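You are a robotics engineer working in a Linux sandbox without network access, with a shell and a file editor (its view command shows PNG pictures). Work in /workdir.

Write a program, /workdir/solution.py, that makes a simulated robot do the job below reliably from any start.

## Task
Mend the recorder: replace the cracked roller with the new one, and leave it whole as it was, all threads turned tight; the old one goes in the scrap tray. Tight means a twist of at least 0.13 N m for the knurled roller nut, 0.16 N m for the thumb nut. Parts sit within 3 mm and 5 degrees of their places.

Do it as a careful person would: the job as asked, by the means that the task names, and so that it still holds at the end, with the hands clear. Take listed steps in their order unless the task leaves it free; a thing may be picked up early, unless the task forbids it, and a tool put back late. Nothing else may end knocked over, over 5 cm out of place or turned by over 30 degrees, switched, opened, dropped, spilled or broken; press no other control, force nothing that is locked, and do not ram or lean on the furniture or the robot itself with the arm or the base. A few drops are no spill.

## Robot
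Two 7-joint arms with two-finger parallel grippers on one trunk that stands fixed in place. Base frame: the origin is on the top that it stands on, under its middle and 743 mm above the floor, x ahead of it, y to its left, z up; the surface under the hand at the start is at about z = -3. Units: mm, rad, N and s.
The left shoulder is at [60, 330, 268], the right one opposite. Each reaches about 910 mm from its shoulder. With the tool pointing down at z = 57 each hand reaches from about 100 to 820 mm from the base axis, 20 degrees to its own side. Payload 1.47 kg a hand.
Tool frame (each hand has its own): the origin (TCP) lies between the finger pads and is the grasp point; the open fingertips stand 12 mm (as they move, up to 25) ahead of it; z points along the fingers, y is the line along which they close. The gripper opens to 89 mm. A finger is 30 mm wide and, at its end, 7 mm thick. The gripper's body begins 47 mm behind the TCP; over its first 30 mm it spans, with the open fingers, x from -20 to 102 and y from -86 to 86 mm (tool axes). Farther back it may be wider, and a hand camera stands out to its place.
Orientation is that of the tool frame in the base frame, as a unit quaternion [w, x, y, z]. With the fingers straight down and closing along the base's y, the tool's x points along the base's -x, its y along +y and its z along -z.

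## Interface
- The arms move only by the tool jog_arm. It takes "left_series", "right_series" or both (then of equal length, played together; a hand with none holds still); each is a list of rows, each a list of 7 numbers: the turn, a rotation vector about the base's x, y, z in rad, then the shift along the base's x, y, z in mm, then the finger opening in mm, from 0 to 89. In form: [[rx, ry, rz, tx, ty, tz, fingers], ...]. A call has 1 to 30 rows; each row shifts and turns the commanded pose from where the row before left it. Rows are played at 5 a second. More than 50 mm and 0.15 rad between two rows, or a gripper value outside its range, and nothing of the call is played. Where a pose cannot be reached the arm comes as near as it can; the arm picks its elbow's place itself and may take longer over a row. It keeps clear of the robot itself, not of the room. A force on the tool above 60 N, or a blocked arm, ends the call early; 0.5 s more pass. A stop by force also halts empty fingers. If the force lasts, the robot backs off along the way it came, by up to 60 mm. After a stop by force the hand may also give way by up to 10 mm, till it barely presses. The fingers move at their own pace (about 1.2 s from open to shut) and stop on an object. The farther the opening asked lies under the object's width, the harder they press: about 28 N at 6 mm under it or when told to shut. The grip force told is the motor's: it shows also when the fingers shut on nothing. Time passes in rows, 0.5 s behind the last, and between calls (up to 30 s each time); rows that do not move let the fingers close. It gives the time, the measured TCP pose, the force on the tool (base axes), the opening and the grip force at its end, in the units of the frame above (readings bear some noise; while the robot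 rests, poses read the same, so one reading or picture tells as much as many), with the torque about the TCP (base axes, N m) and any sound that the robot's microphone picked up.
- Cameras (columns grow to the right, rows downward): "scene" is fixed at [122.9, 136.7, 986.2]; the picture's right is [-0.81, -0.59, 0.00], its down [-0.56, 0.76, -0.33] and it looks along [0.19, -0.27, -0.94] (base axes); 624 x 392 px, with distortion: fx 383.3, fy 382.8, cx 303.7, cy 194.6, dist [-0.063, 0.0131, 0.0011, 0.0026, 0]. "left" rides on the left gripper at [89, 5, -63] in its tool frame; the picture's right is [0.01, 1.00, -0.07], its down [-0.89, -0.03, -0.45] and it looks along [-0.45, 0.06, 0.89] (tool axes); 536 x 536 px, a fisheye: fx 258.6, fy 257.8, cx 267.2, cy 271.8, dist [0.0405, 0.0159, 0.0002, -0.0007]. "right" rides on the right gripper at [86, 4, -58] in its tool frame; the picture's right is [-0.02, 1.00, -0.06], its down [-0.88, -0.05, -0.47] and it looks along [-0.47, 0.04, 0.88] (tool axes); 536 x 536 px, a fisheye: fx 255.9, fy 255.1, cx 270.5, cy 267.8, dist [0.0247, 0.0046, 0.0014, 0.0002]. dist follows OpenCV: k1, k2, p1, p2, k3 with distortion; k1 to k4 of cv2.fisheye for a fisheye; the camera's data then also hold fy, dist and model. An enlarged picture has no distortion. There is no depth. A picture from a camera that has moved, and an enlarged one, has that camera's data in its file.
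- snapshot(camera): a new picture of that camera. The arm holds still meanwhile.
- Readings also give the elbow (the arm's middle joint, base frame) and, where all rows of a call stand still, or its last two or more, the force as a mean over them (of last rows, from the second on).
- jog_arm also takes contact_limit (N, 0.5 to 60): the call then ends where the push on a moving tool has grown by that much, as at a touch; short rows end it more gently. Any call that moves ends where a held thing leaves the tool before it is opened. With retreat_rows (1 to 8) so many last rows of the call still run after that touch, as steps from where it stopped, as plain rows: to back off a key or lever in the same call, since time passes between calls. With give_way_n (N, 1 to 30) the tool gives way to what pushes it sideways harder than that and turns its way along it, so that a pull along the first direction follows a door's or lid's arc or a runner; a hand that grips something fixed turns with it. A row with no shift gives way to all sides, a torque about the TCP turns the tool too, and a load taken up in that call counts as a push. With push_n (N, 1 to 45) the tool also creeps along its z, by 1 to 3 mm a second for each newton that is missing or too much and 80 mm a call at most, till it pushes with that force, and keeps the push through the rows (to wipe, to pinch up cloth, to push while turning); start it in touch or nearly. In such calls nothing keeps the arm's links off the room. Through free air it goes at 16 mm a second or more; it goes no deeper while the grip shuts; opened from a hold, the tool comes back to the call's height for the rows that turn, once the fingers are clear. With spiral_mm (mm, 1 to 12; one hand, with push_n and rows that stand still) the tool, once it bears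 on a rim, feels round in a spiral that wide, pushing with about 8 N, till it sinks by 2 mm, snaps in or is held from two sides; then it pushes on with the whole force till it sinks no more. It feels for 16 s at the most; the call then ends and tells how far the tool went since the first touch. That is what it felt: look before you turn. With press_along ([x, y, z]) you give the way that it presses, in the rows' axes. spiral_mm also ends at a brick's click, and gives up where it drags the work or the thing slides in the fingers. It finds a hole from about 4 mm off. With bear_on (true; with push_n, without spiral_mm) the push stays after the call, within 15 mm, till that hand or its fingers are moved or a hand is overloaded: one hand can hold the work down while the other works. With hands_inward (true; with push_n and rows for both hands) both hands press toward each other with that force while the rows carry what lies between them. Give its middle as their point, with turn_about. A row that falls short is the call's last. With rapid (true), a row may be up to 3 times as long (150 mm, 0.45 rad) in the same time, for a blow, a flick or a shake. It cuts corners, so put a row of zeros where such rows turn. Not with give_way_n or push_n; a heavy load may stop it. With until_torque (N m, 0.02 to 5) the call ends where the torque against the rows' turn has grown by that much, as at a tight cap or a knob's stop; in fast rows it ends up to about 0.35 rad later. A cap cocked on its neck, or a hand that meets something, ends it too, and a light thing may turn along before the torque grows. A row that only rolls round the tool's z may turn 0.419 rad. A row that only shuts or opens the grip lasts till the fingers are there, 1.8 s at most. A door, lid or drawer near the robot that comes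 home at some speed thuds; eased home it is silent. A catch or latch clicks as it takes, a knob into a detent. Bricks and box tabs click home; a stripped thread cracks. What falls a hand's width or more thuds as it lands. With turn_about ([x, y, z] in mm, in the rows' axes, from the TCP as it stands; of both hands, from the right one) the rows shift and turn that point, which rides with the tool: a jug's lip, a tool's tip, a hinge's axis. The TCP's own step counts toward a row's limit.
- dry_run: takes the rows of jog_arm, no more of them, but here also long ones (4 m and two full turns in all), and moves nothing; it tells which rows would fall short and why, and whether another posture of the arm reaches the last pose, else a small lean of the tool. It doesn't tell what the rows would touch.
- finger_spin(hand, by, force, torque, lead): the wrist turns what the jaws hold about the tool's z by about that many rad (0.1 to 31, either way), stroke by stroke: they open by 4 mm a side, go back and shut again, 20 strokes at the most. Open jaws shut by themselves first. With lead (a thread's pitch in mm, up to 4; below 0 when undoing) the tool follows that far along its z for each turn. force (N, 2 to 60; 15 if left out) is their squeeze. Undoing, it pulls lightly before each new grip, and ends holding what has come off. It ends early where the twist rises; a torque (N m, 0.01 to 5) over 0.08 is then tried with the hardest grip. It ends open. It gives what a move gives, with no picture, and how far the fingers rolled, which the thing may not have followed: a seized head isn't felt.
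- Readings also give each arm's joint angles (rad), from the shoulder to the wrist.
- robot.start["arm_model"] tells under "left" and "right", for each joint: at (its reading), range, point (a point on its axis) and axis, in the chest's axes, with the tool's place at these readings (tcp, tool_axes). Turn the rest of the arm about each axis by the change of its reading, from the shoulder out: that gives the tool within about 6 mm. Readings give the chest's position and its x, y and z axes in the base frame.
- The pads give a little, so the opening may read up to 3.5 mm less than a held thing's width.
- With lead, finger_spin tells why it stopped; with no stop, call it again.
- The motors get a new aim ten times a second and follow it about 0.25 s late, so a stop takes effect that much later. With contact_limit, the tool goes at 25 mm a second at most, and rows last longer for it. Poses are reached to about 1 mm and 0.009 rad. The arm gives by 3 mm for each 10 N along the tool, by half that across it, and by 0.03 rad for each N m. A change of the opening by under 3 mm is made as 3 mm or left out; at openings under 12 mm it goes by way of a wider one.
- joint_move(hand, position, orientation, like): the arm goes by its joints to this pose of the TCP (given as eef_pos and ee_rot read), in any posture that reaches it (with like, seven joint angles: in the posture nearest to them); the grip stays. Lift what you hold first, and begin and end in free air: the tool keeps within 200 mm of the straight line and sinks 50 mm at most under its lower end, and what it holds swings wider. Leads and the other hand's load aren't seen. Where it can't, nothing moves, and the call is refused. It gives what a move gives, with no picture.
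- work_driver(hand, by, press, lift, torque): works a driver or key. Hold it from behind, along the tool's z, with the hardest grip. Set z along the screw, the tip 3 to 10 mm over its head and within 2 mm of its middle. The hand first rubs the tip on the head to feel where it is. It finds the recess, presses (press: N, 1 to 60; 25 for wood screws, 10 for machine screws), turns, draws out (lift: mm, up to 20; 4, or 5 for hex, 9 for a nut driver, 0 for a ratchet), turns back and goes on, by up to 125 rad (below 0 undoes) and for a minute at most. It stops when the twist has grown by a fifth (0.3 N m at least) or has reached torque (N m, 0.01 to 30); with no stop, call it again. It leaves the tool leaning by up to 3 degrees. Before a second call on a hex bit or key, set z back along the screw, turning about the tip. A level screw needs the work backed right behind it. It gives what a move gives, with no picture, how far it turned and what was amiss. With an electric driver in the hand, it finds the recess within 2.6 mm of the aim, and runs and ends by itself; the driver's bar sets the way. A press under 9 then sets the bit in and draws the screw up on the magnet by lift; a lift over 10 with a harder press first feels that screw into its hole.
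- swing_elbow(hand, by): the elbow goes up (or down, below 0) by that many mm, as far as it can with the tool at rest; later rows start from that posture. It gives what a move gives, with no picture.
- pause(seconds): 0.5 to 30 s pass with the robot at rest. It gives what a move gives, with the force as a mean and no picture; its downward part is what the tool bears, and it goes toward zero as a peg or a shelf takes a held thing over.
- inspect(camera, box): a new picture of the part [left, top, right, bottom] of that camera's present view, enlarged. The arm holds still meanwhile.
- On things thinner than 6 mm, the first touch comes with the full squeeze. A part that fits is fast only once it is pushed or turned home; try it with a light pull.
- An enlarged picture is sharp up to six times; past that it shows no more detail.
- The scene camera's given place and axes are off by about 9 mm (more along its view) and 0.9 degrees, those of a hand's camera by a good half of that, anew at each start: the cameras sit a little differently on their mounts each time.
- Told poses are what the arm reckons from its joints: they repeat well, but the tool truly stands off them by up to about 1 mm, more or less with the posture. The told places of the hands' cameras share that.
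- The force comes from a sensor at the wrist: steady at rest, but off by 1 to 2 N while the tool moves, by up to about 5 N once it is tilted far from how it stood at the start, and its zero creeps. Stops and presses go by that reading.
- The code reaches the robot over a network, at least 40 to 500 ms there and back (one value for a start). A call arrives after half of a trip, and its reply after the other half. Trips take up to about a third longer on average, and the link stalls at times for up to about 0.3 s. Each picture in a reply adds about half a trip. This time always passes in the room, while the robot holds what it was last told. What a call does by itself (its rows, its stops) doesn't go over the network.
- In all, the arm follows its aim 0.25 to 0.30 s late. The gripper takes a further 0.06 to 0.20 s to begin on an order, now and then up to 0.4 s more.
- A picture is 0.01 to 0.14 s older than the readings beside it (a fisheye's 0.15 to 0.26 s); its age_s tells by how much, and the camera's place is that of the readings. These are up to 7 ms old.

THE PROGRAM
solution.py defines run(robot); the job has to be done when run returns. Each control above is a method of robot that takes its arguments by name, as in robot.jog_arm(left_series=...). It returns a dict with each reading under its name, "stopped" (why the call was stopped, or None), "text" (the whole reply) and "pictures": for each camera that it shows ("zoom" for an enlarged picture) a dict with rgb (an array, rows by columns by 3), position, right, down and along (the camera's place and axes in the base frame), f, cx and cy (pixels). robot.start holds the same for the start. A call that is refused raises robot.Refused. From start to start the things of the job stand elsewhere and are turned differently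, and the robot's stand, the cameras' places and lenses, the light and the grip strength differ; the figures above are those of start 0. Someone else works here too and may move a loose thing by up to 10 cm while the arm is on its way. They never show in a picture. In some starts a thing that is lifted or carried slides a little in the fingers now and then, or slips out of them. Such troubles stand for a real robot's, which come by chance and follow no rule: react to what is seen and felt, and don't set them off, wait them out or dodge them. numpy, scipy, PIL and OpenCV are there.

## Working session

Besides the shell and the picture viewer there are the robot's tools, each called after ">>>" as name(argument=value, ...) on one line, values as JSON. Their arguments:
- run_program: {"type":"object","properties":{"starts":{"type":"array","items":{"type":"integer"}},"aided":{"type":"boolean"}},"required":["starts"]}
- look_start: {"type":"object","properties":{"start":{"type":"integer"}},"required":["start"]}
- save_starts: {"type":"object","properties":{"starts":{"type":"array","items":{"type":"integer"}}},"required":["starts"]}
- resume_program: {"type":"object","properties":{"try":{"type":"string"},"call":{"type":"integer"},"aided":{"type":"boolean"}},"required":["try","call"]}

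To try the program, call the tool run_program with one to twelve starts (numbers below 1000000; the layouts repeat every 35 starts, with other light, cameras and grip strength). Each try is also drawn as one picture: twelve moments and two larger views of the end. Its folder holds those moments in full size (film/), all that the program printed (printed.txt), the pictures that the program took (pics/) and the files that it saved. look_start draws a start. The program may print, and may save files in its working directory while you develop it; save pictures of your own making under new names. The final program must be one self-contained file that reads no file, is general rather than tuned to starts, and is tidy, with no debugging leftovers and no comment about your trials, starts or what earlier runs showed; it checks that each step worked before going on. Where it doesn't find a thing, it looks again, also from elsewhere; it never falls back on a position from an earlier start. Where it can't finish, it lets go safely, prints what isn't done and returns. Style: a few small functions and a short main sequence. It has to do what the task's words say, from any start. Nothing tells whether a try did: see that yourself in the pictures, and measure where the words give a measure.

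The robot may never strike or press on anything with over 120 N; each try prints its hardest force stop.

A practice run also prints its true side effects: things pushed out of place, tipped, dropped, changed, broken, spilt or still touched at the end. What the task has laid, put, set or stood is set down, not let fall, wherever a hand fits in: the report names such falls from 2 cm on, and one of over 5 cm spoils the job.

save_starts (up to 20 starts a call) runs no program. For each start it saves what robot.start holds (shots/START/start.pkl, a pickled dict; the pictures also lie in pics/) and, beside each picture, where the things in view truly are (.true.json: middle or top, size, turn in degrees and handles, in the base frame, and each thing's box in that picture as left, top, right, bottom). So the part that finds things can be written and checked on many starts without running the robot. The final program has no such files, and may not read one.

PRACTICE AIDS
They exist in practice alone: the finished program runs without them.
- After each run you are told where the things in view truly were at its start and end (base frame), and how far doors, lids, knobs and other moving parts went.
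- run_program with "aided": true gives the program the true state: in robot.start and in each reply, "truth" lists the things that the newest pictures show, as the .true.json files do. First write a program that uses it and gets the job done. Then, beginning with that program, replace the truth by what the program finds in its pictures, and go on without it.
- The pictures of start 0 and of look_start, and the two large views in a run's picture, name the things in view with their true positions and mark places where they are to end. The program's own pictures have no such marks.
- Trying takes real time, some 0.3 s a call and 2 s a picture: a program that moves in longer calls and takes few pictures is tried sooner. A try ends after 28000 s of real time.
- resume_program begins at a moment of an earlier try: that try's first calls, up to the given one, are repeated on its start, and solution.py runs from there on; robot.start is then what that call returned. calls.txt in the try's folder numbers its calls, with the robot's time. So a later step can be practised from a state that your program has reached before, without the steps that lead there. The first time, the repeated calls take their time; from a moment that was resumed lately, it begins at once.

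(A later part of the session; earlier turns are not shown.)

>>> run_program(starts=[230,231,232,233,234,235,236,237,238,239,240,241])

```text
start 230: the program ran to its end; ended at 1201 s after 656 calls; force stops 0; side effects: none; picture: runs/033_start230/film.png
truly, at the start (base frame, mm): new roller middle [436.0, -88.0, 14.0], turned 91.0 degrees; head cover middle [287.0, 135.0, 103.0], turned -77.0 degrees; thumb nut middle [272.0, 202.0, 122.0], turned -77.0 degrees; thumb nut middle [302.0, 68.0, 122.0], turned -77.0 degrees; scrap tray top [515.0, -134.0, 10.0], turned 89.0 degrees; recorder middle [336.0, 146.0, 65.0], turned -77.0 degrees; recorder work board middle [341.0, 147.0, 0.0], turned -77.0 degrees; scrap tray middle [515.0, -134.0, 18.0], turned 89.0 degrees; leaflet middle [654.0, -39.0, 127.0], turned -77.0 degrees
truly, at the end (base frame, mm): new roller middle [294.0, 106.0, 82.0], turned 56.0 degrees; head cover middle [286.0, 135.0, 103.0], turned -77.0 degrees; thumb nut middle [272.0, 202.0, 122.0], turned -157.0 degrees; thumb nut middle [303.0, 67.0, 122.0], turned 112.0 degrees; cracked roller middle [518.0, -132.0, 19.0], turned 2.0 degrees; scrap tray top [515.0, -134.0, 10.0], turned 89.0 degrees; recorder middle [336.0, 145.0, 65.0], turned -77.0 degrees; recorder work board middle [341.0, 147.0, 0.0], turned -77.0 degrees
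truly, parts that move: snare drum third tension screw turns from 0 (shut) to 360 (open) degrees: -0 at the start, -0 to -0 on the way, -0 at the end; snare drum second tension screw turns from 0 (shut) to 360 (open) degrees: -0 at the start, -0 to -0 on the way, -0 at the end; music stand desk turns from 0 (shut) to 55 (open) degrees: 0 at the start, 0 to 0 on the way, 0 at the end
The roller nut is tight at 0.19 N m.
The left thumb nut is tight at 0.26 N m.
The right thumb nut is tight at 0.29 N m.
The recorder is mended.

start 231: the program ran to its end; ended at 1099 s after 639 calls; force stops 0; side effects: none; picture: runs/033_start231/film.png
truly, at the start (base frame, mm): new roller middle [333.0, -221.0, 19.0], turned 4.0 degrees; head cover middle [251.0, 32.0, 117.0], turned -92.0 degrees; thumb nut middle [254.0, 108.0, 139.0], turned -92.0 degrees; thumb nut middle [249.0, -44.0, 139.0], turned -92.0 degrees; scrap tray top [418.0, -285.0, 14.0], turned 85.0 degrees; recorder middle [306.0, 30.0, 75.0], turned -92.0 degrees; leaflet middle [568.0, -228.0, 132.0], turned -92.0 degrees; recorder work board middle [311.0, 30.0, 5.0], turned -92.0 degrees; scrap tray middle [418.0, -285.0, 21.0], turned 85.0 degrees; microphone stand boom middle [840.0, -140.0, 329.0], turned to -0.0 degrees (shut 0.0, open 50.0)
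truly, at the end (base frame, mm): new roller middle [250.0, -1.0, 94.0], turned 144.0 degrees; head cover middle [252.0, 32.0, 117.0], turned -92.0 degrees; thumb nut middle [254.0, 107.0, 139.0], turned 55.0 degrees; thumb nut middle [249.0, -45.0, 139.0], turned 71.0 degrees; cracked roller middle [418.0, -285.0, 23.0], turned -12.0 degrees; scrap tray top [418.0, -285.0, 14.0], turned 85.0 degrees; scrap tray middle [418.0, -285.0, 21.0], turned 85.0 degrees; leaflet middle [568.0, -228.0, 132.0], turned -92.0 degrees; snare drum second tension screw middle [299.0, 593.0, -37.0], turned to -0.0 degrees (shut 0.0, open 360.0); music stand desk middle [735.0, -614.0, 261.0], turned to 0.0 degrees (shut 0.0, open 55.0); snare drum third tension screw middle [498.0, 587.0, -37.0], turned to -0.0 degrees (shut 0.0, open 360.0)
truly, parts that move: microphone stand boom turns from 0 (shut) to 50 (open) degrees: -0 at the start, -0 to -0 on the way, -0 at the end; music stand desk turns from 0 (shut) to 55 (open) degrees: 0 at the start, 0 to 0 on the way, 0 at the end; snare drum second tension screw turns from 0 (shut) to 360 (open) degrees: -0 at the start, -0 to -0 on the way, -0 at the end; snare drum third tension screw turns from 0 (shut) to 360 (open) degrees: -0 at the start, -0 to -0 on the way, -0 at the end; snare drum fourth tension screw turns from 0 (shut) to 360 (open) degrees: -0 at the start, -0 to -0 on the way, -0 at the end
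The roller nut is tight at 0.19 N m.
The left thumb nut is tight at 0.24 N m.
The right thumb nut is tight at 0.26 N m.
The recorder is mended.

start 232: the program ran to its end; ended at 1604 s after 760 calls; force stops 0; side effects: reeler thumb1 was turned back after it was tightened; picture: runs/033_start232/film.png
truly, at the start (base frame, mm): new roller middle [333.0, -247.0, 18.0], turned 141.0 degrees; head cover middle [273.0, 22.0, 110.0], turned -95.0 degrees; thumb nut middle [279.0, 94.0, 130.0], turned -95.0 degrees; thumb nut middle [267.0, -49.0, 130.0], turned -95.0 degrees; scrap tray top [404.0, -283.0, 14.0], turned 95.0 degrees; recorder middle [325.0, 18.0, 71.0], turned -95.0 degrees; leaflet middle [571.0, -255.0, 130.0], turned -95.0 degrees; scrap tray middle [404.0, -283.0, 21.0], turned 95.0 degrees; recorder work board middle [329.0, 18.0, 3.0], turned -95.0 degrees
truly, at the end (base frame, mm): new roller middle [270.0, -8.0, 88.0], turned -140.0 degrees; head cover middle [272.0, 21.0, 110.0], turned -95.0 degrees; thumb nut middle [279.0, 93.0, 130.0], turned 118.0 degrees; thumb nut middle [266.0, -50.0, 130.0], turned 52.0 degrees; cracked roller middle [405.0, -283.0, 22.0], turned -5.0 degrees; scrap tray top [404.0, -283.0, 14.0], turned 95.0 degrees; scrap tray middle [404.0, -283.0, 21.0], turned 95.0 degrees; leaflet middle [571.0, -255.0, 130.0], turned -95.0 degrees; snare drum second tension screw middle [349.0, 581.0, -39.0], turned to -0.0 degrees (shut 0.0, open 360.0); music stand desk middle [717.0, -649.0, 259.0], turned to 0.0 degrees (shut 0.0, open 55.0)
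truly, parts that move: music stand desk turns from 0 (shut) to 55 (open) degrees: 0 at the start, 0 to 0 on the way, 0 at the end; snare drum second tension screw turns from 0 (shut) to 360 (open) degrees: -0 at the start, -0 to -0 on the way, -0 at the end; snare drum third tension screw turns from 0 (shut) to 360 (open) degrees: -0 at the start, -0 to -0 on the way, -0 at the end; snare drum fourth tension screw turns from 0 (shut) to 360 (open) degrees: -0 at the start, -0 to -0 on the way, -0 at the end
The roller nut is tight at 0.28 N m.
Trying again: the left thumb nut slipped out of the fingers.
Trying again: the left thumb nut had to be turned over.
Trying again: the left thumb nut had to be turned over.
The left thumb nut is tight at 0.24 N m.
The right thumb nut is tight at 0.28 N m.
The recorder is mended.

start 233: the program ran to its end; ended at 1177 s after 666 calls; force stops 0; side effects: none; picture: runs/033_start233/film.png
truly, at the start (base frame, mm): new roller middle [443.0, -135.0, 12.0], turned 20.0 degrees; head cover middle [307.0, 121.0, 111.0], turned -80.0 degrees; thumb nut middle [294.0, 197.0, 132.0], turned -80.0 degrees; thumb nut middle [320.0, 45.0, 132.0], turned -80.0 degrees; scrap tray top [516.0, -104.0, 7.0], turned 93.0 degrees; recorder middle [362.0, 131.0, 68.0], turned -80.0 degrees; scrap tray middle [516.0, -104.0, 14.0], turned 93.0 degrees; leaflet middle [670.0, -69.0, 123.0], turned -80.0 degrees; recorder work board middle [366.0, 131.0, -3.0], turned -80.0 degrees
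truly, at the end (base frame, mm): new roller middle [313.0, 90.0, 87.0], turned -50.0 degrees; head cover middle [307.0, 119.0, 111.0], turned -80.0 degrees; thumb nut middle [294.0, 196.0, 132.0], turned 94.0 degrees; thumb nut middle [321.0, 45.0, 132.0], turned -157.0 degrees; cracked roller middle [519.0, -102.0, 16.0], turned 10.0 degrees; scrap tray top [516.0, -104.0, 7.0], turned 93.0 degrees; recorder middle [362.0, 130.0, 68.0], turned -80.0 degrees; recorder work board middle [367.0, 131.0, -3.0], turned -80.0 degrees
truly, parts that move: snare drum third tension screw turns from 0 (shut) to 360 (open) degrees: -0 at the start, -0 to -0 on the way, -0 at the end; snare drum second tension screw turns from 0 (shut) to 360 (open) degrees: -0 at the start, -0 to -0 on the way, -0 at the end; snare drum fourth tension screw turns from 0 (shut) to 360 (open) degrees: -0 at the start, -0 to -0 on the way, -0 at the end; microphone stand boom turns from 0 (shut) to 50 (open) degrees: -0 at the start, -0 to -0 on the way, -0 at the end
The roller nut is tight at 0.19 N m.
The left thumb nut is tight at 0.25 N m.
The right thumb nut is tight at 0.25 N m.
The recorder is mended.

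start 234: the program ran to its end; ended at 1125 s after 637 calls; force stops 0; side effects: none; picture: runs/033_start234/film.png
truly, at the start (base frame, mm): new roller middle [413.0, -103.0, 13.0], turned 58.0 degrees; head cover middle [288.0, 104.0, 111.0], turned -82.0 degrees; thumb nut middle [277.0, 179.0, 132.0], turned -82.0 degrees; thumb nut middle [299.0, 29.0, 132.0], turned -82.0 degrees; scrap tray top [496.0, -171.0, 8.0], turned 91.0 degrees; recorder middle [342.0, 112.0, 69.0], turned -82.0 degrees; recorder work board middle [347.0, 113.0, -1.0], turned -82.0 degrees; scrap tray middle [496.0, -171.0, 15.0], turned 91.0 degrees; leaflet middle [646.0, -96.0, 125.0], turned -82.0 degrees
truly, at the end (base frame, mm): new roller middle [293.0, 72.0, 88.0], turned -112.0 degrees; head cover middle [288.0, 102.0, 111.0], turned -81.0 degrees; thumb nut middle [277.0, 178.0, 132.0], turned 140.0 degrees; thumb nut middle [299.0, 28.0, 132.0], turned 178.0 degrees; cracked roller middle [497.0, -172.0, 17.0], turned -1.0 degrees; scrap tray top [496.0, -171.0, 8.0], turned 91.0 degrees; recorder middle [342.0, 111.0, 69.0], turned -82.0 degrees; scrap tray middle [496.0, -171.0, 15.0], turned 91.0 degrees; recorder work board middle [347.0, 112.0, -1.0], turned -82.0 degrees
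truly, parts that move: snare drum third tension screw turns from 0 (shut) to 360 (open) degrees: 0 at the start, 0 to 0 on the way, 0 at the end; snare drum second tension screw turns from 0 (shut) to 360 (open) degrees: 0 at the start, 0 to 0 on the way, 0 at the end; snare drum fourth tension screw turns from 0 (shut) to 360 (open) degrees: 0 at the start, 0 to 0 on the way, 0 at the end; music stand desk turns from 0 (shut) to 55 (open) degrees: 0 at the start, 0 to 0 on the way, 0 at the end
The roller nut is tight at 0.22 N m.
The left thumb nut is tight at 0.24 N m.
The right thumb nut is tight at 0.26 N m.
The recorder is mended.

start 235: the program ran to its end; ended at 1267 s after 677 calls; force stops 0; side effects: none; picture: runs/033_start235/film.png
truly, at the start (base frame, mm): new roller middle [412.0, -116.0, 11.0], turned -37.0 degrees; head cover middle [314.0, 91.0, 107.0], turned -88.0 degrees; thumb nut middle [312.0, 165.0, 128.0], turned -88.0 degrees; thumb nut middle [316.0, 16.0, 128.0], turned -88.0 degrees; scrap tray top [483.0, -202.0, 6.0], turned 90.0 degrees; recorder middle [368.0, 92.0, 66.0], turned -88.0 degrees; recorder work board middle [373.0, 93.0, -4.0], turned -88.0 degrees; scrap tray middle [483.0, -202.0, 13.0], turned 90.0 degrees; leaflet middle [645.0, -149.0, 123.0], turned -88.0 degrees
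truly, at the end (base frame, mm): new roller middle [315.0, 59.0, 84.0], turned 144.0 degrees; head cover middle [314.0, 89.0, 107.0], turned -88.0 degrees; thumb nut middle [313.0, 164.0, 128.0], turned 119.0 degrees; thumb nut middle [317.0, 15.0, 128.0], turned -165.0 degrees; cracked roller middle [485.0, -202.0, 15.0], turned -8.0 degrees; scrap tray top [483.0, -202.0, 6.0], turned 90.0 degrees; scrap tray middle [483.0, -202.0, 13.0], turned 90.0 degrees; recorder middle [368.0, 91.0, 66.0], turned -88.0 degrees
truly, parts that move: snare drum third tension screw turns from 0 (shut) to 360 (open) degrees: -0 at the start, -0 to -0 on the way, -0 at the end; snare drum second tension screw turns from 0 (shut) to 360 (open) degrees: -0 at the start, -0 to -0 on the way, -0 at the end; snare drum fourth tension screw turns from 0 (shut) to 360 (open) degrees: -0 at the start, -0 to -0 on the way, -0 at the end; music stand desk turns from 0 (shut) to 55 (open) degrees: 0 at the start, 0 to 0 on the way, 0 at the end
The roller nut is tight at 0.19 N m.
The left thumb nut is tight at 0.30 N m.
The right thumb nut is tight at 0.27 N m.
The recorder is mended.

start 236: the program ran to its end; ended at 1293 s after 720 calls; force stops 0; side effects: none; picture: runs/033_start236/film.png
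truly, at the start (base frame, mm): new roller middle [336.0, -260.0, 20.0], turned 144.0 degrees; head cover middle [306.0, -23.0, 115.0], turned -104.0 degrees; thumb nut middle [324.0, 49.0, 136.0], turned -104.0 degrees; thumb nut middle [288.0, -95.0, 136.0], turned -104.0 degrees; scrap tray top [381.0, -348.0, 15.0], turned 75.0 degrees; leaflet middle [559.0, -344.0, 132.0], turned -104.0 degrees; scrap tray middle [381.0, -348.0, 22.0], turned 75.0 degrees; recorder middle [358.0, -36.0, 74.0], turned -104.0 degrees; recorder work board middle [363.0, -37.0, 5.0], turned -104.0 degrees
truly, at the end (base frame, mm): new roller middle [300.0, -53.0, 93.0], turned 74.0 degrees; head cover middle [308.0, -24.0, 115.0], turned -104.0 degrees; thumb nut middle [325.0, 49.0, 136.0], turned -6.0 degrees; thumb nut middle [289.0, -95.0, 136.0], turned -8.0 degrees; cracked roller middle [381.0, -350.0, 24.0], turned -24.0 degrees; scrap tray top [381.0, -348.0, 15.0], turned 75.0 degrees; leaflet middle [559.0, -344.0, 132.0], turned -104.0 degrees; scrap tray middle [381.0, -348.0, 22.0], turned 75.0 degrees; snare drum second tension screw middle [471.0, 516.0, -37.0], turned to -0.0 degrees (shut 0.0, open 360.0)
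truly, parts that move: snare drum second tension screw turns from 0 (shut) to 360 (open) degrees: -0 at the start, -0 to -0 on the way, -0 at the end; snare drum third tension screw turns from 0 (shut) to 360 (open) degrees: -0 at the start, -0 to -0 on the way, -0 at the end; snare drum fourth tension screw turns from 0 (shut) to 360 (open) degrees: -0 at the start, -0 to -0 on the way, -0 at the end; music stand desk turns from 0 (shut) to 55 (open) degrees: 0 at the start, 0 to 0 on the way, 0 at the end; microphone stand boom turns from 0 (shut) to 50 (open) degrees: -0 at the start, -0 to -0 on the way, -0 at the end
The roller nut is tight at 0.24 N m.
The left thumb nut is tight at 0.26 N m.
The right thumb nut is tight at 0.25 N m.
The recorder is mended.

start 237: the program ran to its end; ended at 1071 s after 616 calls; force stops 0; side effects: none; picture: runs/033_start237/film.png
truly, at the start (base frame, mm): new roller middle [351.0, -147.0, 18.0], turned 180.0 degrees; head cover middle [275.0, 103.0, 108.0], turned -94.0 degrees; thumb nut middle [280.0, 172.0, 127.0], turned -94.0 degrees; thumb nut middle [270.0, 33.0, 127.0], turned -94.0 degrees; scrap tray top [421.0, -206.0, 13.0], turned 86.0 degrees; recorder middle [325.0, 99.0, 69.0], turned -94.0 degrees; recorder work board middle [330.0, 99.0, 4.0], turned -94.0 degrees; leaflet middle [577.0, -169.0, 131.0], turned -94.0 degrees; scrap tray middle [421.0, -206.0, 20.0], turned 86.0 degrees
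truly, at the end (base frame, mm): new roller middle [273.0, 73.0, 86.0], turned 131.0 degrees; head cover middle [275.0, 102.0, 108.0], turned -94.0 degrees; thumb nut middle [280.0, 171.0, 127.0], turned 87.0 degrees; thumb nut middle [270.0, 32.0, 127.0], turned 141.0 degrees; cracked roller middle [423.0, -206.0, 22.0], turned -5.0 degrees; scrap tray top [421.0, -206.0, 13.0], turned 86.0 degrees; scrap tray middle [421.0, -206.0, 20.0], turned 86.0 degrees; leaflet middle [577.0, -169.0, 131.0], turned -94.0 degrees; music stand desk middle [729.0, -561.0, 260.0], turned to 0.0 degrees (shut 0.0, open 55.0); recorder middle [325.0, 98.0, 69.0], turned -94.0 degrees
truly, parts that move: music stand desk turns from 0 (shut) to 55 (open) degrees: 0 at the start, 0 to 0 on the way, 0 at the end; snare drum third tension screw turns from 0 (shut) to 360 (open) degrees: -0 at the start, -0 to -0 on the way, -0 at the end; snare drum second tension screw turns from 0 (shut) to 360 (open) degrees: -0 at the start, -0 to -0 on the way, -0 at the end
The roller nut is tight at 0.20 N m.
The left thumb nut is tight at 0.24 N m.
The right thumb nut is tight at 0.27 N m.
The recorder is mended.

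start 238: the program ran to its end; ended at 983 s after 612 calls; force stops 0; side effects: none; picture: runs/033_start238/film.png
truly, at the start (base frame, mm): new roller middle [352.0, -228.0, 14.0], turned 157.0 degrees; head cover middle [297.0, 45.0, 104.0], turned -98.0 degrees; thumb nut middle [306.0, 115.0, 123.0], turned -98.0 degrees; thumb nut middle [288.0, -24.0, 123.0], turned -98.0 degrees; scrap tray top [417.0, -285.0, 10.0], turned 70.0 degrees; recorder middle [347.0, 39.0, 65.0], turned -98.0 degrees; recorder work board middle [352.0, 38.0, 0.0], turned -98.0 degrees; leaflet middle [581.0, -245.0, 127.0], turned -98.0 degrees; scrap tray middle [417.0, -285.0, 17.0], turned 70.0 degrees
truly, at the end (base frame, mm): new roller middle [292.0, 16.0, 83.0], turned 97.0 degrees; head cover middle [296.0, 44.0, 104.0], turned -97.0 degrees; thumb nut middle [305.0, 114.0, 123.0], turned 38.0 degrees; thumb nut middle [286.0, -24.0, 123.0], turned 5.0 degrees; cracked roller middle [420.0, -288.0, 18.0], turned -8.0 degrees; scrap tray top [417.0, -285.0, 10.0], turned 70.0 degrees; scrap tray middle [417.0, -285.0, 17.0], turned 70.0 degrees; leaflet middle [581.0, -245.0, 127.0], turned -98.0 degrees; music stand desk middle [709.0, -645.0, 256.0], turned to 0.0 degrees (shut 0.0, open 55.0); snare drum second tension screw middle [397.0, 600.0, -42.0], turned to -0.0 degrees (shut 0.0, open 360.0)
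truly, parts that move: music stand desk turns from 0 (shut) to 55 (open) degrees: 0 at the start, 0 to 0 on the way, 0 at the end; snare drum second tension screw turns from 0 (shut) to 360 (open) degrees: -0 at the start, -0 to -0 on the way, -0 at the end; snare drum third tension screw turns from 0 (shut) to 360 (open) degrees: -0 at the start, -0 to -0 on the way, -0 at the end; snare drum fourth tension screw turns from 0 (shut) to 360 (open) degrees: -0 at the start, -0 to -0 on the way, -0 at the end
The roller nut is tight at 0.24 N m.
The left thumb nut is tight at 0.27 N m.
The right thumb nut is tight at 0.24 N m.
The recorder is mended.

start 239: the program ran to its end; ended at 1343 s after 702 calls; force stops 0; side effects: none; picture: runs/033_start239/film.png
truly, at the start (base frame, mm): new roller middle [334.0, -195.0, 12.0], turned 27.0 degrees; head cover middle [297.0, 69.0, 103.0], turned -101.0 degrees; thumb nut middle [310.0, 138.0, 122.0], turned -101.0 degrees; thumb nut middle [284.0, 0.0, 122.0], turned -101.0 degrees; scrap tray top [406.0, -253.0, 8.0], turned 81.0 degrees; recorder middle [347.0, 60.0, 64.0], turned -101.0 degrees; recorder work board middle [352.0, 59.0, -2.0], turned -101.0 degrees; leaflet middle [565.0, -236.0, 125.0], turned -101.0 degrees; scrap tray middle [406.0, -253.0, 15.0], turned 81.0 degrees
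truly, at the end (base frame, mm): new roller middle [292.0, 39.0, 81.0], turned -118.0 degrees; head cover middle [298.0, 67.0, 103.0], turned -101.0 degrees; thumb nut middle [311.0, 137.0, 122.0], turned -167.0 degrees; thumb nut middle [285.0, -1.0, 122.0], turned -166.0 degrees; cracked roller middle [407.0, -254.0, 16.0], turned -11.0 degrees; scrap tray top [406.0, -253.0, 8.0], turned 81.0 degrees; scrap tray middle [406.0, -253.0, 15.0], turned 81.0 degrees; leaflet middle [565.0, -236.0, 125.0], turned -101.0 degrees; music stand desk middle [670.0, -643.0, 254.0], turned to 0.0 degrees (shut 0.0, open 55.0)
truly, parts that move: music stand desk turns from 0 (shut) to 55 (open) degrees: 0 at the start, 0 to 0 on the way, 0 at the end; snare drum second tension screw turns from 0 (shut) to 360 (open) degrees: -0 at the start, -0 to -0 on the way, -0 at the end; snare drum third tension screw turns from 0 (shut) to 360 (open) degrees: -0 at the start, -0 to -0 on the way, -0 at the end; snare drum fourth tension screw turns from 0 (shut) to 360 (open) degrees: -0 at the start, -0 to -0 on the way, -0 at the end
Trying again: the new roller slipped out of the fingers.
The roller nut is tight at 0.24 N m.
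The left thumb nut is tight at 0.24 N m.
The right thumb nut is tight at 0.25 N m.
The recorder is mended.

start 240: the program ran to its end; ended at 1166 s after 661 calls; force stops 0; side effects: none; picture: runs/033_start240/film.png
truly, at the start (base frame, mm): new roller middle [420.0, -88.0, 20.0], turned 147.0 degrees; head cover middle [292.0, 139.0, 112.0], turned -79.0 degrees; thumb nut middle [279.0, 208.0, 131.0], turned -79.0 degrees; thumb nut middle [305.0, 69.0, 131.0], turned -79.0 degrees; scrap tray top [500.0, -117.0, 16.0], turned -74.0 degrees; leaflet middle [653.0, -48.0, 133.0], turned -79.0 degrees; scrap tray middle [500.0, -117.0, 24.0], turned -74.0 degrees; recorder middle [342.0, 148.0, 72.0], turned -79.0 degrees; recorder work board middle [347.0, 149.0, 6.0], turned -79.0 degrees; microphone stand boom middle [900.0, 97.0, 330.0], turned to -0.0 degrees (shut 0.0, open 50.0)
truly, at the end (base frame, mm): new roller middle [298.0, 107.0, 90.0], turned 67.0 degrees; head cover middle [292.0, 135.0, 112.0], turned -79.0 degrees; thumb nut middle [279.0, 206.0, 131.0], turned -172.0 degrees; thumb nut middle [305.0, 67.0, 131.0], turned 3.0 degrees; cracked roller middle [502.0, -118.0, 24.0], turned 1.0 degrees; scrap tray top [500.0, -117.0, 16.0], turned -74.0 degrees; recorder middle [342.0, 146.0, 72.0], turned -79.0 degrees; recorder work board middle [347.0, 148.0, 6.0], turned -79.0 degrees
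truly, parts that move: microphone stand boom turns from 0 (shut) to 50 (open) degrees: -0 at the start, -0 to -0 on the way, -0 at the end; snare drum third tension screw turns from 0 (shut) to 360 (open) degrees: -0 at the start, -0 to -0 on the way, -0 at the end; snare drum second tension screw turns from 0 (shut) to 360 (open) degrees: -0 at the start, -0 to -0 on the way, -0 at the end; snare drum fourth tension screw turns from 0 (shut) to 360 (open) degrees: -0 at the start, -0 to -0 on the way, -0 at the end; music stand desk turns from 0 (shut) to 55 (open) degrees: 0 at the start, 0 to 0 on the way, 0 at the end
The roller nut is tight at 0.20 N m.
The left thumb nut is tight at 0.27 N m.
The right thumb nut is tight at 0.24 N m.
The recorder is mended.

start 241: the program ran to its end; ended at 1428 s after 763 calls; force stops 0; side effects: none; picture: runs/033_start241/film.png
truly, at the start (base frame, mm): new roller middle [340.0, -149.0, 10.0], turned 12.0 degrees; head cover middle [273.0, 102.0, 98.0], turned -94.0 degrees; thumb nut middle [279.0, 169.0, 117.0], turned -94.0 degrees; thumb nut middle [268.0, 34.0, 117.0], turned -94.0 degrees; scrap tray top [397.0, -200.0, 6.0], turned 75.0 degrees; leaflet middle [571.0, -172.0, 123.0], turned -94.0 degrees; scrap tray middle [397.0, -200.0, 13.0], turned 75.0 degrees; recorder middle [322.0, 98.0, 60.0], turned -94.0 degrees; recorder work board middle [327.0, 98.0, -3.0], turned -94.0 degrees
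truly, at the end (base frame, mm): new roller middle [269.0, 72.0, 77.0], turned -67.0 degrees; head cover middle [271.0, 99.0, 98.0], turned -95.0 degrees; thumb nut middle [276.0, 167.0, 117.0], turned -179.0 degrees; thumb nut middle [266.0, 32.0, 117.0], turned -150.0 degrees; cracked roller middle [398.0, -200.0, 14.0], turned -5.0 degrees; scrap tray top [397.0, -200.0, 6.0], turned 75.0 degrees; scrap tray middle [397.0, -200.0, 13.0], turned 75.0 degrees; music stand desk middle [721.0, -565.0, 253.0], turned to 0.0 degrees (shut 0.0, open 55.0); leaflet middle [571.0, -172.0, 123.0], turned -94.0 degrees; recorder middle [320.0, 96.0, 60.0], turned -94.0 degrees
truly, parts that move: music stand desk turns from 0 (shut) to 55 (open) degrees: 0 at the start, 0 to 0 on the way, 0 at the end; snare drum third tension screw turns from 0 (shut) to 360 (open) degrees: -0 at the start, -0 to -0 on the way, -0 at the end; snare drum second tension screw turns from 0 (shut) to 360 (open) degrees: -0 at the start, -0 to -0 on the way, -0 at the end
Trying again: the fingers missed the roller nut.
Trying again: the roller nut slipped out of the fingers.
The roller nut is tight at 0.22 N m.
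The left thumb nut is tight at 0.26 N m.
The right thumb nut is tight at 0.29 N m.
The recorder is mended.
```

```bash
cd /workdir && sed -n 420,925p solution.py
```

```text
    """Look round a place on the table for the recorder's head cover with its two nuts."""
    nuts = strokes(*(arc(11.6, step=20) + [0, side * SPAN / 2, 11] for side in (-1, 1)))
    near, yaws = np.array([x, y, COVER_TOP + 8]), np.radians(np.arange(-30, 31, 1.5))
    hand.travel(near + [60, 0, 215], 0)
    seen = spot(hand, np.vstack([COVER.outline, nuts]), near, 110, yaws, range(-48, 43, 6))
    if seen is None:
        raise Trouble("the recorder was not found")
    top = on_level(hand.eye, seen[:3], near[2])
    return Recorder(top, seen[3], (hand.eye[2] - top[2]) / (hand.eye[2] - seen[2]))


def camera_error(sightings, nuts):
    """The camera's shift and turn on its mount, and the nuts' places, that make the sighted rays meet."""
    def unpack(x):
        return x[:3], x[3:6] / 500, np.c_[x[6:].reshape(2, 2), nuts[:, 2]]

    def misses(x):
        shift, turn, tops = unpack(x)
        return np.concatenate([x[:6] / 50] + [
            np.cross(tops[i] - eye - tool.apply(shift), Rotation.from_rotvec(tool.apply(turn)).apply(ray))
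            for i, eye, tool, ray in sightings])

    return unpack(least_squares(misses, np.r_[np.zeros(6), nuts[:, :2].ravel()], loss="soft_l1", f_scale=0.15).x)


def calibrate(hand, rough):
    """Sight the thumb nuts from several sides and touch one: that fixes the hand's camera and the recorder."""
    nuts, sightings = np.array([rough.at(0, y, NUT_TOP) for y in (-SPAN / 2, SPAN / 2)]), []
    for over, quarter in ((1, 0), (1, 1), (1, 2), (0, 2), (0, 1), (0, 0)):
        hand.travel(nuts[over] + UP * 85, rough.yaw + hand.sign * quarter * np.pi / 2)
        for i, nut in enumerate(nuts):
            seen = spot(hand, THUMB_NUT.outline * rough.scale, nut, 30, lifts=range(-32, 29, 4))
            if seen is not None:
                sightings.append((i, hand.eye, hand.tool, unit(seen[:3] - hand.eye)))
    if len(sightings) < 8:
        raise Trouble("the thumb nuts were not seen clearly")
    shift, turn, nuts = camera_error(sightings, nuts)
    hand.jaws = 0
    hand.move(nuts[0] + UP * (fingertips(0) + 30), step=5)
    lift = UP * (hand.touch(nuts[0, 2] + fingertips(0) + 15, 40) + 15)
    hand.camera_shift, hand.camera_turn = hand.camera_shift + shift - lift, hand.camera_turn + turn
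    scale = apart(*nuts) / SPAN
    hand.recorder = Recorder(nuts.mean(0) + lift - UP * THUMB_NUT.height * scale,
                             bearing(nuts[1] - nuts[0]) - np.pi / 2, scale)
    hand.withdraw()


def overlook(hand, point):
    """Put the camera high over a point."""
    hand.travel(np.r_[point[0], point[1] + 70 * hand.sign, 250], hand.sign * np.pi / 2)


def find_tray(hand):
    """The middle of the scrap tray's floor. The tray is the large red patch beside the recorder."""
    middle = hand.tray.mean(0) if len(hand.tray) else hand.recorder.at(130, -290, 22)
    for aside in (0, 0, -50, 40):
        overlook(hand, middle + [aside, 0, 0])
        plan = hand.look(middle, rim(np.r_[middle, 0, 0, 0], 170, 170))
        red, green, _ = np.moveaxis(plan.rgb, -1, 0)
        labels, _ = ndimage.label(ndimage.binary_closing(red > 2.1 * green + 15, iterations=3))
        patch = np.argwhere(labels == 1 + np.bincount(labels.ravel(), minlength=2)[1:].argmax())
        if len(patch) * plan.step ** 2 > 1500:
            centre, size, angle = cv2.minAreaRect(np.float32(plan.point(patch)[:, :2]))
            middle, last = np.r_[centre, middle[2]], middle
            if apart(middle, last) < 50 and 55 < min(size) <= max(size) < 135:
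                hand.tray = rim(np.r_[middle, np.radians(angle), 0, 0], size[0] / 2, size[1] / 2)
                return middle - UP * 18
    raise Trouble("the scrap tray was not found")


def roomy_grip(part, pose):
    """The hand's yaw, and the part's shift across the pads, that leave the gripper most room at that pose."""
    hand, half, square = part.hand, part.open / 2, pose[3] - np.pi / 2
    things = np.vstack([hand.tray, *part.surroundings()]) - pose[:3] + UP * (part.height - part.spare)
    # From each height over the fingertips on, the gripper spans that far back, forth and to either side.
    tiers = ((-1, -15, 15, half + 8), (10, -15, 15, half + 13), (25, -17, 17, half + 20),
             (44, -20, 20, half + 35), (62, -22, 22, half + 50), (62, 0, 115, 35), (90, -45, 115, 86))

    def merit(grip):
        yaw, shift = grip
        x, y, z = (Rotation.from_euler("z", np.pi - yaw).apply(things) + [shift, 0, 0]).T
        room = min(np.maximum(np.maximum(back - x, x - forth), abs(y) - side)[z > height].min(initial=20)
                   for height, back, forth, side in tiers)
        awkwardness = abs(wrapped(yaw - square)) + 0.4 * abs(shift + 7 * bool(part.lean))
        doubt = sum(8 * np.cos(yaw - failed) ** 8 for failed in part.failed_yaws(pose))
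        return 10 * np.tanh(room / 5) - awkwardness - doubt - 999 * (abs(hand.turn_for(pose[:3], yaw)[1]) > SWEEP)

    loose = apart(pose, part.seat) > 8
    yaws = square + np.radians(np.arange(0, 360, 10 if part.round and loose else 180))
    shifts = np.linspace(-1, 1, 7) * (27 if part.long else 11) if loose and not hand.load else [0]
    return max(product(yaws, shifts), key=merit)


def hover(part, pose):
    """Bring the hand over a pose, ready to put the part there or to take it."""
    hand, (yaw, shift) = part.hand, roomy_grip(part, pose)
    if not hand.load:
        hand.offset, hand.jaws = part.offset + [shift, 0, 0], part.open
    hand.travel(pose[:3] + UP * (HOVER + max(part.height - part.spare, 10)), yaw)


def look_closely(part, pose):
    """Hover over a place and, if the part is there, note exactly where."""
    hover(part, pose)
    seen = spot(part.hand, part.outline, pose[:3], 10, part.yaws(pose[3], 6), range(-8, 9, 4),
                part.long and part.lost, part.colour)
    part.lost = seen is None
    if not part.lost:
        level = pose[2] if abs(seen[2] - pose[2]) < 2.5 else seen[2]
        part.pose = np.r_[on_level(part.hand.eye, seen[:3], level), (part.seat if part.round else seen)[3:]]
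    return not part.lost


def floor_under(part, point):
    """The height of what a part would lie on at that point."""
    tops = [edge[0, 2] for edge in part.surroundings() if within(edge, point) > 0]
    return max(tops, default=part.hand.recorder.pose[2])


def likely_feet(part, shape, place):
    """The feet of things that look like that shape and lie on the mat or on the recorder round a place, best first."""
    hand, recorder = part.hand, part.hand.recorder
    part.assume(shape)
    yaws = part.yaws(0, 75) if part.long else part.yaws(0, 180, 15)
    floors = (36, 46, 56, DECK_TOP) if part.long and part.lean else (-4, COVER.height, DECK_TOP, REEL_TOP, COVER_TOP)
    near = np.r_[place[:2], recorder.pose[2] + part.height]
    tops = scout(hand, part.outline, near, 130, yaws, np.multiply(floors, recorder.scale))[1]
    feet = [np.r_[top[:3] - UP * part.height, top[3:]] for top in tops[:150] if hand.reaches(top)]
    return [foot for foot in feet if abs(foot[2] - floor_under(part, foot)) < part.length / 3]


def candidates(part):
    """The feet of things that may be the part, from its last place outward."""
    hand, tried = part.hand, []
    grid = [hand.recorder.at(x, y, 0) for x in (0, 130) for y in range(-330, 331, 165)]
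    for place in filter(hand.reaches, [part.pose, *sorted(grid, key=lambda point: apart(point, part.pose))[:5]]):
        overlook(hand, place)
        ranked = [item for shape in part.shapes for item in enumerate(likely_feet(part, shape, place))]
        feet = (foot for rank, foot in sorted(ranked, key=itemgetter(0)))
        for foot in islice((f for f in feet if all(np.linalg.norm(f - other) > 10 for other in tried)), 6):
            tried.append(foot)
            yield foot


def identify(part, foot):
    """Look straight down at a thing; tells the score, shape and pose with which the part matches it best."""
    fits = []
    overlook(part.hand, foot)
    for shape in part.shapes:
        part.assume(shape)
        yaws, lifts = (part.yaws(foot[3], 9), range(-24, 25, 8)) if part.long else (part.yaws(0, 180, 5), (-8, 0, 8))
        top = foot[:3] + UP * part.height
        pose, score = best_fit(part.hand, part.outline, top, 20, yaws, lifts, part.long, part.colour)
        fits.append((score and score - 0.03 * len(part.failed_yaws(pose)), shape, pose))
    return max(fits, key=itemgetter(0))


def matches(part):
    """How the part may lie: clear matches as soon as they are seen, then the doubtful ones, best first."""
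    doubtful = []
    for foot in candidates(part):
        match = identify(part, foot)
        if match[0] >= CLEAR:
            yield match
        elif match[0] > MATCH / 2:
            doubtful.append(match)
    yield from sorted(doubtful, key=itemgetter(0), reverse=True)[:3]


def locate(part):
    """Find a part: where it was last, or else anywhere round that place. Ends hovering over it."""
    if part.on_pin():
        part.assume(part.shapes[0])
    if (part.on_pin() or not part.lost) and look_closely(part, part.seat if part.on_pin() else part.pose):
        return
    for score, shape, pose in matches(part):
        part.assume(shape)
        if look_closely(part, pose):
            return
    raise Trouble(f"the {part.name} was not found")


def sight_pin(hand, pin, above):
    """A pin's tip as seen from three sides, since from one of them its shadow may pass for it."""
    hand.travel(above, hand.recorder.yaw - np.pi / 2)
    for wrist in np.clip(hand.wrist, 0.5 - SWEEP, SWEEP - 0.5) + np.array([-0.5, 0, 0.5]):
        hand.move(above, wrist - hand.wrist)
        seen = spot(hand, PIN * hand.recorder.scale, pin, 7)
        if seen is not None and abs(seen[2] - pin[2]) < 4:
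            yield on_level(hand.eye, seen[:3], pin[2])


def find_seat(part):
    """Measure where the pins that take a part stand now."""
    part.assume(part.shapes[0])
    part.hand.offset, part.hand.jaws = part.offset, part.open
    for pin in part.pins:
        sightings = list(sight_pin(part.hand, pin, pin + UP * (HOVER + part.height + 9)))
        if not sightings:
            raise Trouble(f"the pin for the {part.name} was not found")
        pin[:] = np.median(sightings, 0)
    part.seat[:2] = np.mean(part.pins, 0)[:2]
    if len(part.pins) == 2:
        part.seat[3] = bearing(part.pins[1] - part.pins[0]) - np.pi / 2


def check_hold(part):
    """See how the part sits in the fingers, to steer by the middle of its top; tells how far it had slid."""
    hand, before, yaws = part.hand, part.hand.point, part.yaws(part.hand.yaw + np.pi / 2, 0)
    upright, free = (spot(hand, part.outline, before, 14, yaws, range(-12, 9, 2), tilted) for tilted in (False, True))
    if upright is None or free is None or np.hypot(*free[4:]) > np.radians(4 if part.round else 2):
        raise Trouble(f"the {part.name} sits askew in the fingers")
    level = before[2] if abs(upright[2] - before[2]) < 1.5 else upright[2]
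    hand.offset = hand.tool.inv().apply(on_level(hand.eye, upright[:3], level) - hand.tcp)
    return np.linalg.norm(hand.point - before)


# ---------------------------------------------------------------- handling

def grasp(part):
    part.hand.grip(0)
    if not -4.5 < part.hand.opening - part.width < 0.13 * part.width:
        release(part)
        raise Trouble(f"the fingers missed the {part.name}")


def release(part):
    part.hand.load, part.hand.offset = None, part.offset
    if part.hand.jaws != part.open:
        part.hand.grip(part.open)


def stroke(nut, turn, **options):
    """Turn a gripped nut and follow its thread; true if stopped early."""
    nut.pose[2] += PITCH * turn / (2 * np.pi)
    return nut.hand.steer(nut.pose[:3], turn, **options)


def regrip(nut, wrist):
    """Let go of a nut, swing the wrist to that angle and grip again; tells the twist read with open fingers."""
    release(nut)
    nut.hand.move(nut.pose[:3], wrist - nut.hand.wrist)
    idle = nut.hand.twist
    grasp(nut)
    return idle


def unscrew(nut):
    """Undo a nut till a light pull lifts it."""
    for count in range(16):
        regrip(nut, -SWEEP)
        stroke(nut, SWEEP - nut.hand.wrist)
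        if nut.pose[2] > nut.seat[2] + 3.5 and not nut.hand.feel(6, 1.2):
            return
    release(nut)
    raise Trouble(f"the {nut.name} does not come off")


def start_thread(nut, entry):
    """Set a held nut on its pin, give it a turn under a light push, and try with a light pull that it holds."""
    hand = nut.hand
    if not -6 < hand.touch(entry[2], 8) < 4:
        raise Trouble(f"the {nut.name} missed its pin")
    nut.pose = np.r_[entry[:2], hand.point[2], nut.seat[3:]]
    hand.offset = hand.offset - UP * 1.5
    hand.steer(nut.pose[:3])
    stroke(nut, -SWEEP - hand.wrist)
    if not hand.feel(6, 1.2):
        raise Trouble(f"the {nut.name}'s thread did not take")


def tighten(nut):
    """Turn a nut on in small steps till it bears well over the twist asked; tells the most that it bore."""
    idle, most = regrip(nut, SWEEP), 0
    for count in range(24):
        stroke(nut, -0.05)
        most = max(most, nut.hand.twist - idle)
        if most >= 1.45 * nut.twist:
            break
    return most


def screw_down(nut):
    """Run a started nut down to its seat and turn it tight."""
    for count in range(24):
        nut.pose[2] = max(nut.pose[2], nut.seat[2] + PITCH / 2)
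        regrip(nut, SWEEP)
        rate = 0.4 if nut.pose[2] > nut.seat[2] + 3 else 0.2
        if stroke(nut, -SWEEP - nut.hand.wrist, rate=rate, until_torque=0.06):
            twist = tighten(nut)
            if twist > 1.15 * nut.twist:
                print(f"The {nut.name} is tight at {twist:.2f} N m.")
                return
    release(nut)
    raise Trouble(f"the {nut.name} does not get tight")


def slide_home(part):
    """Lower a held part over its pins, feeling for them if it lands on their tips."""
    hand = part.hand
    hand.feel(part.seat[2] - 4 - hand.point[2], 2, 4)
    for options in ({"push_n": 3}, {"push_n": 6, "spiral_mm": 4}, {"push_n": 6}):
        if hand.point[2] > part.seat[2] + 3:
            hand.jog(np.zeros((10, 6)), **options)
    if hand.point[2] > part.seat[2] + 3.5:
        raise Trouble(f"the {part.name} does not go home")


def straddle(part):
    """Bring the open fingers down beside a loose part, taking the height from a touch of what it lies on."""
    hand = part.hand
    hover(part, part.pose)
    hand.settle(np.r_[part.pose[:2], hand.point[2] - 10])
    error = hand.touch(part.pose[2] - part.spare + fingertips(part.open) - fingertips(part.width))
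    if error > max(3.5, 2 * part.spare - 1):
        raise Trouble(f"the fingers cannot get down beside the {part.name}")
    hand.move(part.pose[:3] + UP * (min(error, 6) if error > -4 else 0))


def tip_over(part):
    """Lay a held part down with the hand leaning, so that it drops on its next face."""
    hand, (x, y, yaw) = part.hand, TURNING_PLACES[part.name.split()[-1]]
    height = 50 + max(part.height, part.length / 2)
    above = hand.recorder.at(x, y, 0) + UP * height
    hand.travel(above, hand.recorder.yaw + yaw)
    hand.move(above, lean=part.lean)
    hand.feel(-height, 2)
    release(part)
    part.pose[:2], part.lost = above[:2], True
    hand.feel(50, 5, 10)


def uncover(fallen):
    """Fetch a nut that fell close to the head cover, taking the cover off for that."""
    robot = fallen.hand.robot
    in_the_way = [part for part in fallen.hand.parts[:3] if part.on_pin()]
    to_refit = [part for part in reversed(in_the_way) if part.done]
    fallen.failed_grips = []
    for part in [*in_the_way, fallen]:
        persist(robot, take_off, part)
    for part in to_refit:
        persist(robot, put_on, part)


def seize(part):
    """Find a part and get hold of it, unscrewing it if it is a nut on its pin."""
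    hand, cover = part.hand, part.hand.parts[2]
    if part.failed_grips and cover.on_pin() and not part.on_pin() and within(hand.recorder.case, part.pose) > 0:
        uncover(part)
    try:
        locate(part)
        hand.settle(part.pose[:3]) if part.on_pin() else straddle(part)
        unscrew(part) if part.twist and part.on_pin() else grasp(part)
    except Trouble:
        part.failed_grips.append((part.pose.copy(), hand.yaw))
        part.lost = True
        raise
    hand.load, part.done, part.failed_grips = part, False, []


def pick_up(part):
    """Take a part from wherever it is, and lift it upright, clear of its pins or of what it lies on."""
    hand = part.hand
    if not hand.load:
        seize(part)
    rise = part.pins[0][2] + part.height - hand.point[2] if apart(hand.point, part.seat) < 10 else 0
    clear = hand.point[2] + max(rise, 0) + 5
    if all(hand.feel(clear - hand.point[2], 3, 8) for attempt in range(2)):
        part.pose[:3] = hand.point
        release(part)
        raise Trouble(f"the {part.name} sticks")
    if part.lean:
        tip_over(part)
        raise Trouble(f"the {part.name} had to be turned over")


def set_down(part, pose, asides):
    """Lower the held part till it stands, a step aside if something lies there; let go, and see that it stays."""
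    for aside in (0, *asides):
        place = np.r_[placed(np.array([aside, 0, 0]), pose), pose[3:]]
        hover(part, place)
        if part.hand.touch(pose[2], 15) < 4:
            break
    part.pose = place
    release(part)
    locate(part)


def skirt_posts(cover):
    """Carry the cover behind its posts rather than across them."""
    cover.hand.travel(cover.hand.recorder.at(66, 0, NUT_TOP + 42), cover.hand.yaw)


def take_off(part):
    pick_up(part)
    if part.long and part.on_pin():
        skirt_posts(part)
    set_down(part, part.rest, asides=(22, -38))


def scrap(roller):
    hand = roller.hand
    floor = find_tray(hand)
    pick_up(roller)
    set_down(roller, np.r_[floor + UP * roller.height, roller.seat[3:]], asides=(3,))
    find_tray(hand)
    if within(hand.tray, roller.pose) < roller.width / 3:
        raise Trouble(f"the {roller.name} is not in the tray")
    roller.done = True


def put_on(part):
    hand = part.hand
    if hand.load or part.on_pin() or (part.long and part.lost):
        take_off(part)
    find_seat(part)
    pick_up(part)
    if part.long:
        skirt_posts(part)
    entry = np.r_[part.seat[:2], part.pins[0][2] + part.height]
    hand.travel(entry + UP * 15, roomy_grip(part, part.seat)[0])
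    if part.twist:
        hand.move(entry + UP * 15, SWEEP - hand.wrist)
    check_hold(part)
    for attempt in range(3):
        hand.settle(entry + UP * 6)
        if check_hold(part) < 0.8:
            break
    if part.twist:
        start_thread(part, entry)
        screw_down(part)
    else:
        slide_home(part)
    release(part)
    part.pose = part.seat.copy()
    if not look_closely(part, part.seat) or np.linalg.norm((part.pose - part.seat)[:3]) > 2.4:
        raise Trouble(f"the {part.name} does not sit right")
    part.done = True


# ---------------------------------------------------------------- the job

def persist(robot, step, *subjects):
    """Do a step, starting it afresh a few times if it goes wrong."""
    for attempt in range(11):
        try:
            return step(*subjects)
        except (Trouble, robot.Refused) as trouble:
            print(f"Trying again: {trouble}.")
    step(*subjects)


def get_bearings(left, right, lookouts):
    left.jaws = right.jaws = 89
    right.withdraw()
    calibrate(left, survey(left, *next(lookouts)))
    calibrate(right, left.recorder)


def mend(robot, left, right):
    persist(robot, get_bearings, left, right, cycle(LOOKOUTS))
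    kept = [Part("right thumb nut", left, THUMB_NUT, [-SPAN / 2], NUT_TOP, (165, 212), FALLEN_THUMB_NUT, twist=0.16),
            Part("left thumb nut", left, THUMB_NUT, [SPAN / 2], NUT_TOP, (165, 254), FALLEN_THUMB_NUT, twist=0.16),
            Part("head cover", left, COVER, [-SPAN / 2, SPAN / 2], COVER_TOP, (66, 255), FALLEN_COVER),
            Part("roller nut", left, ROLLER_NUT, [SPINDLE_Y], 104.7, (165, 294), FALLEN_ROLLER_NUT, twist=0.13),
            Part("washer", left, WASHER, [SPINDLE_Y], 93.7, (165, 336))]
    old = Part("cracked roller", right, ROLLER, [SPINDLE_Y], 88.9, (20, -215), FALLEN_ROLLER, colour="brown")
    new = Part("new roller", right, ROLLER, [SPINDLE_Y], 88.9, (45, -215), FALLEN_ROLLER, colour="black")
    new.pose[:3], new.lost = right.recorder.at(80, -240, 0), True
    for part in filter(Part.on_pin, kept):
        persist(robot, take_off, part)
    left.withdraw()
    persist(robot, locate, new)
    persist(robot, scrap, old)
    persist(robot, put_on, new)
    right.withdraw()
    for part in reversed(kept):
        persist(robot, put_on, part)
    if not all(part.done for part in kept):
        raise Trouble("a part that came off again is not back on")


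def let_go(hand):
    """Lay down what the hand still holds, open it and draw it clear."""
    with suppress(Trouble, hand.robot.Refused):
        if hand.load:
            hover(hand.load, hand.load.rest)
    with suppress(Trouble, hand.robot.Refused):
        if hand.load:
            hand.load = None
            hand.feel(-hand.tcp[2], 3)
        hand.grip(min(hand.opening + 9, 89))
        hand.withdraw()


def run(robot):
    parts = []
    hands = Hand(robot, "left", parts), Hand(robot, "right", parts)
    try:
        mend(robot, *hands)
        print("The recorder is mended.")
    except (Trouble, robot.Refused) as trouble:
        left_over = ", ".join(part.name for part in parts if not part.done)
        print(f"The recorder is not mended: {trouble}. Not done: {left_over or 'the whole job'}.")
    for hand in hands:
        let_go(hand)
```

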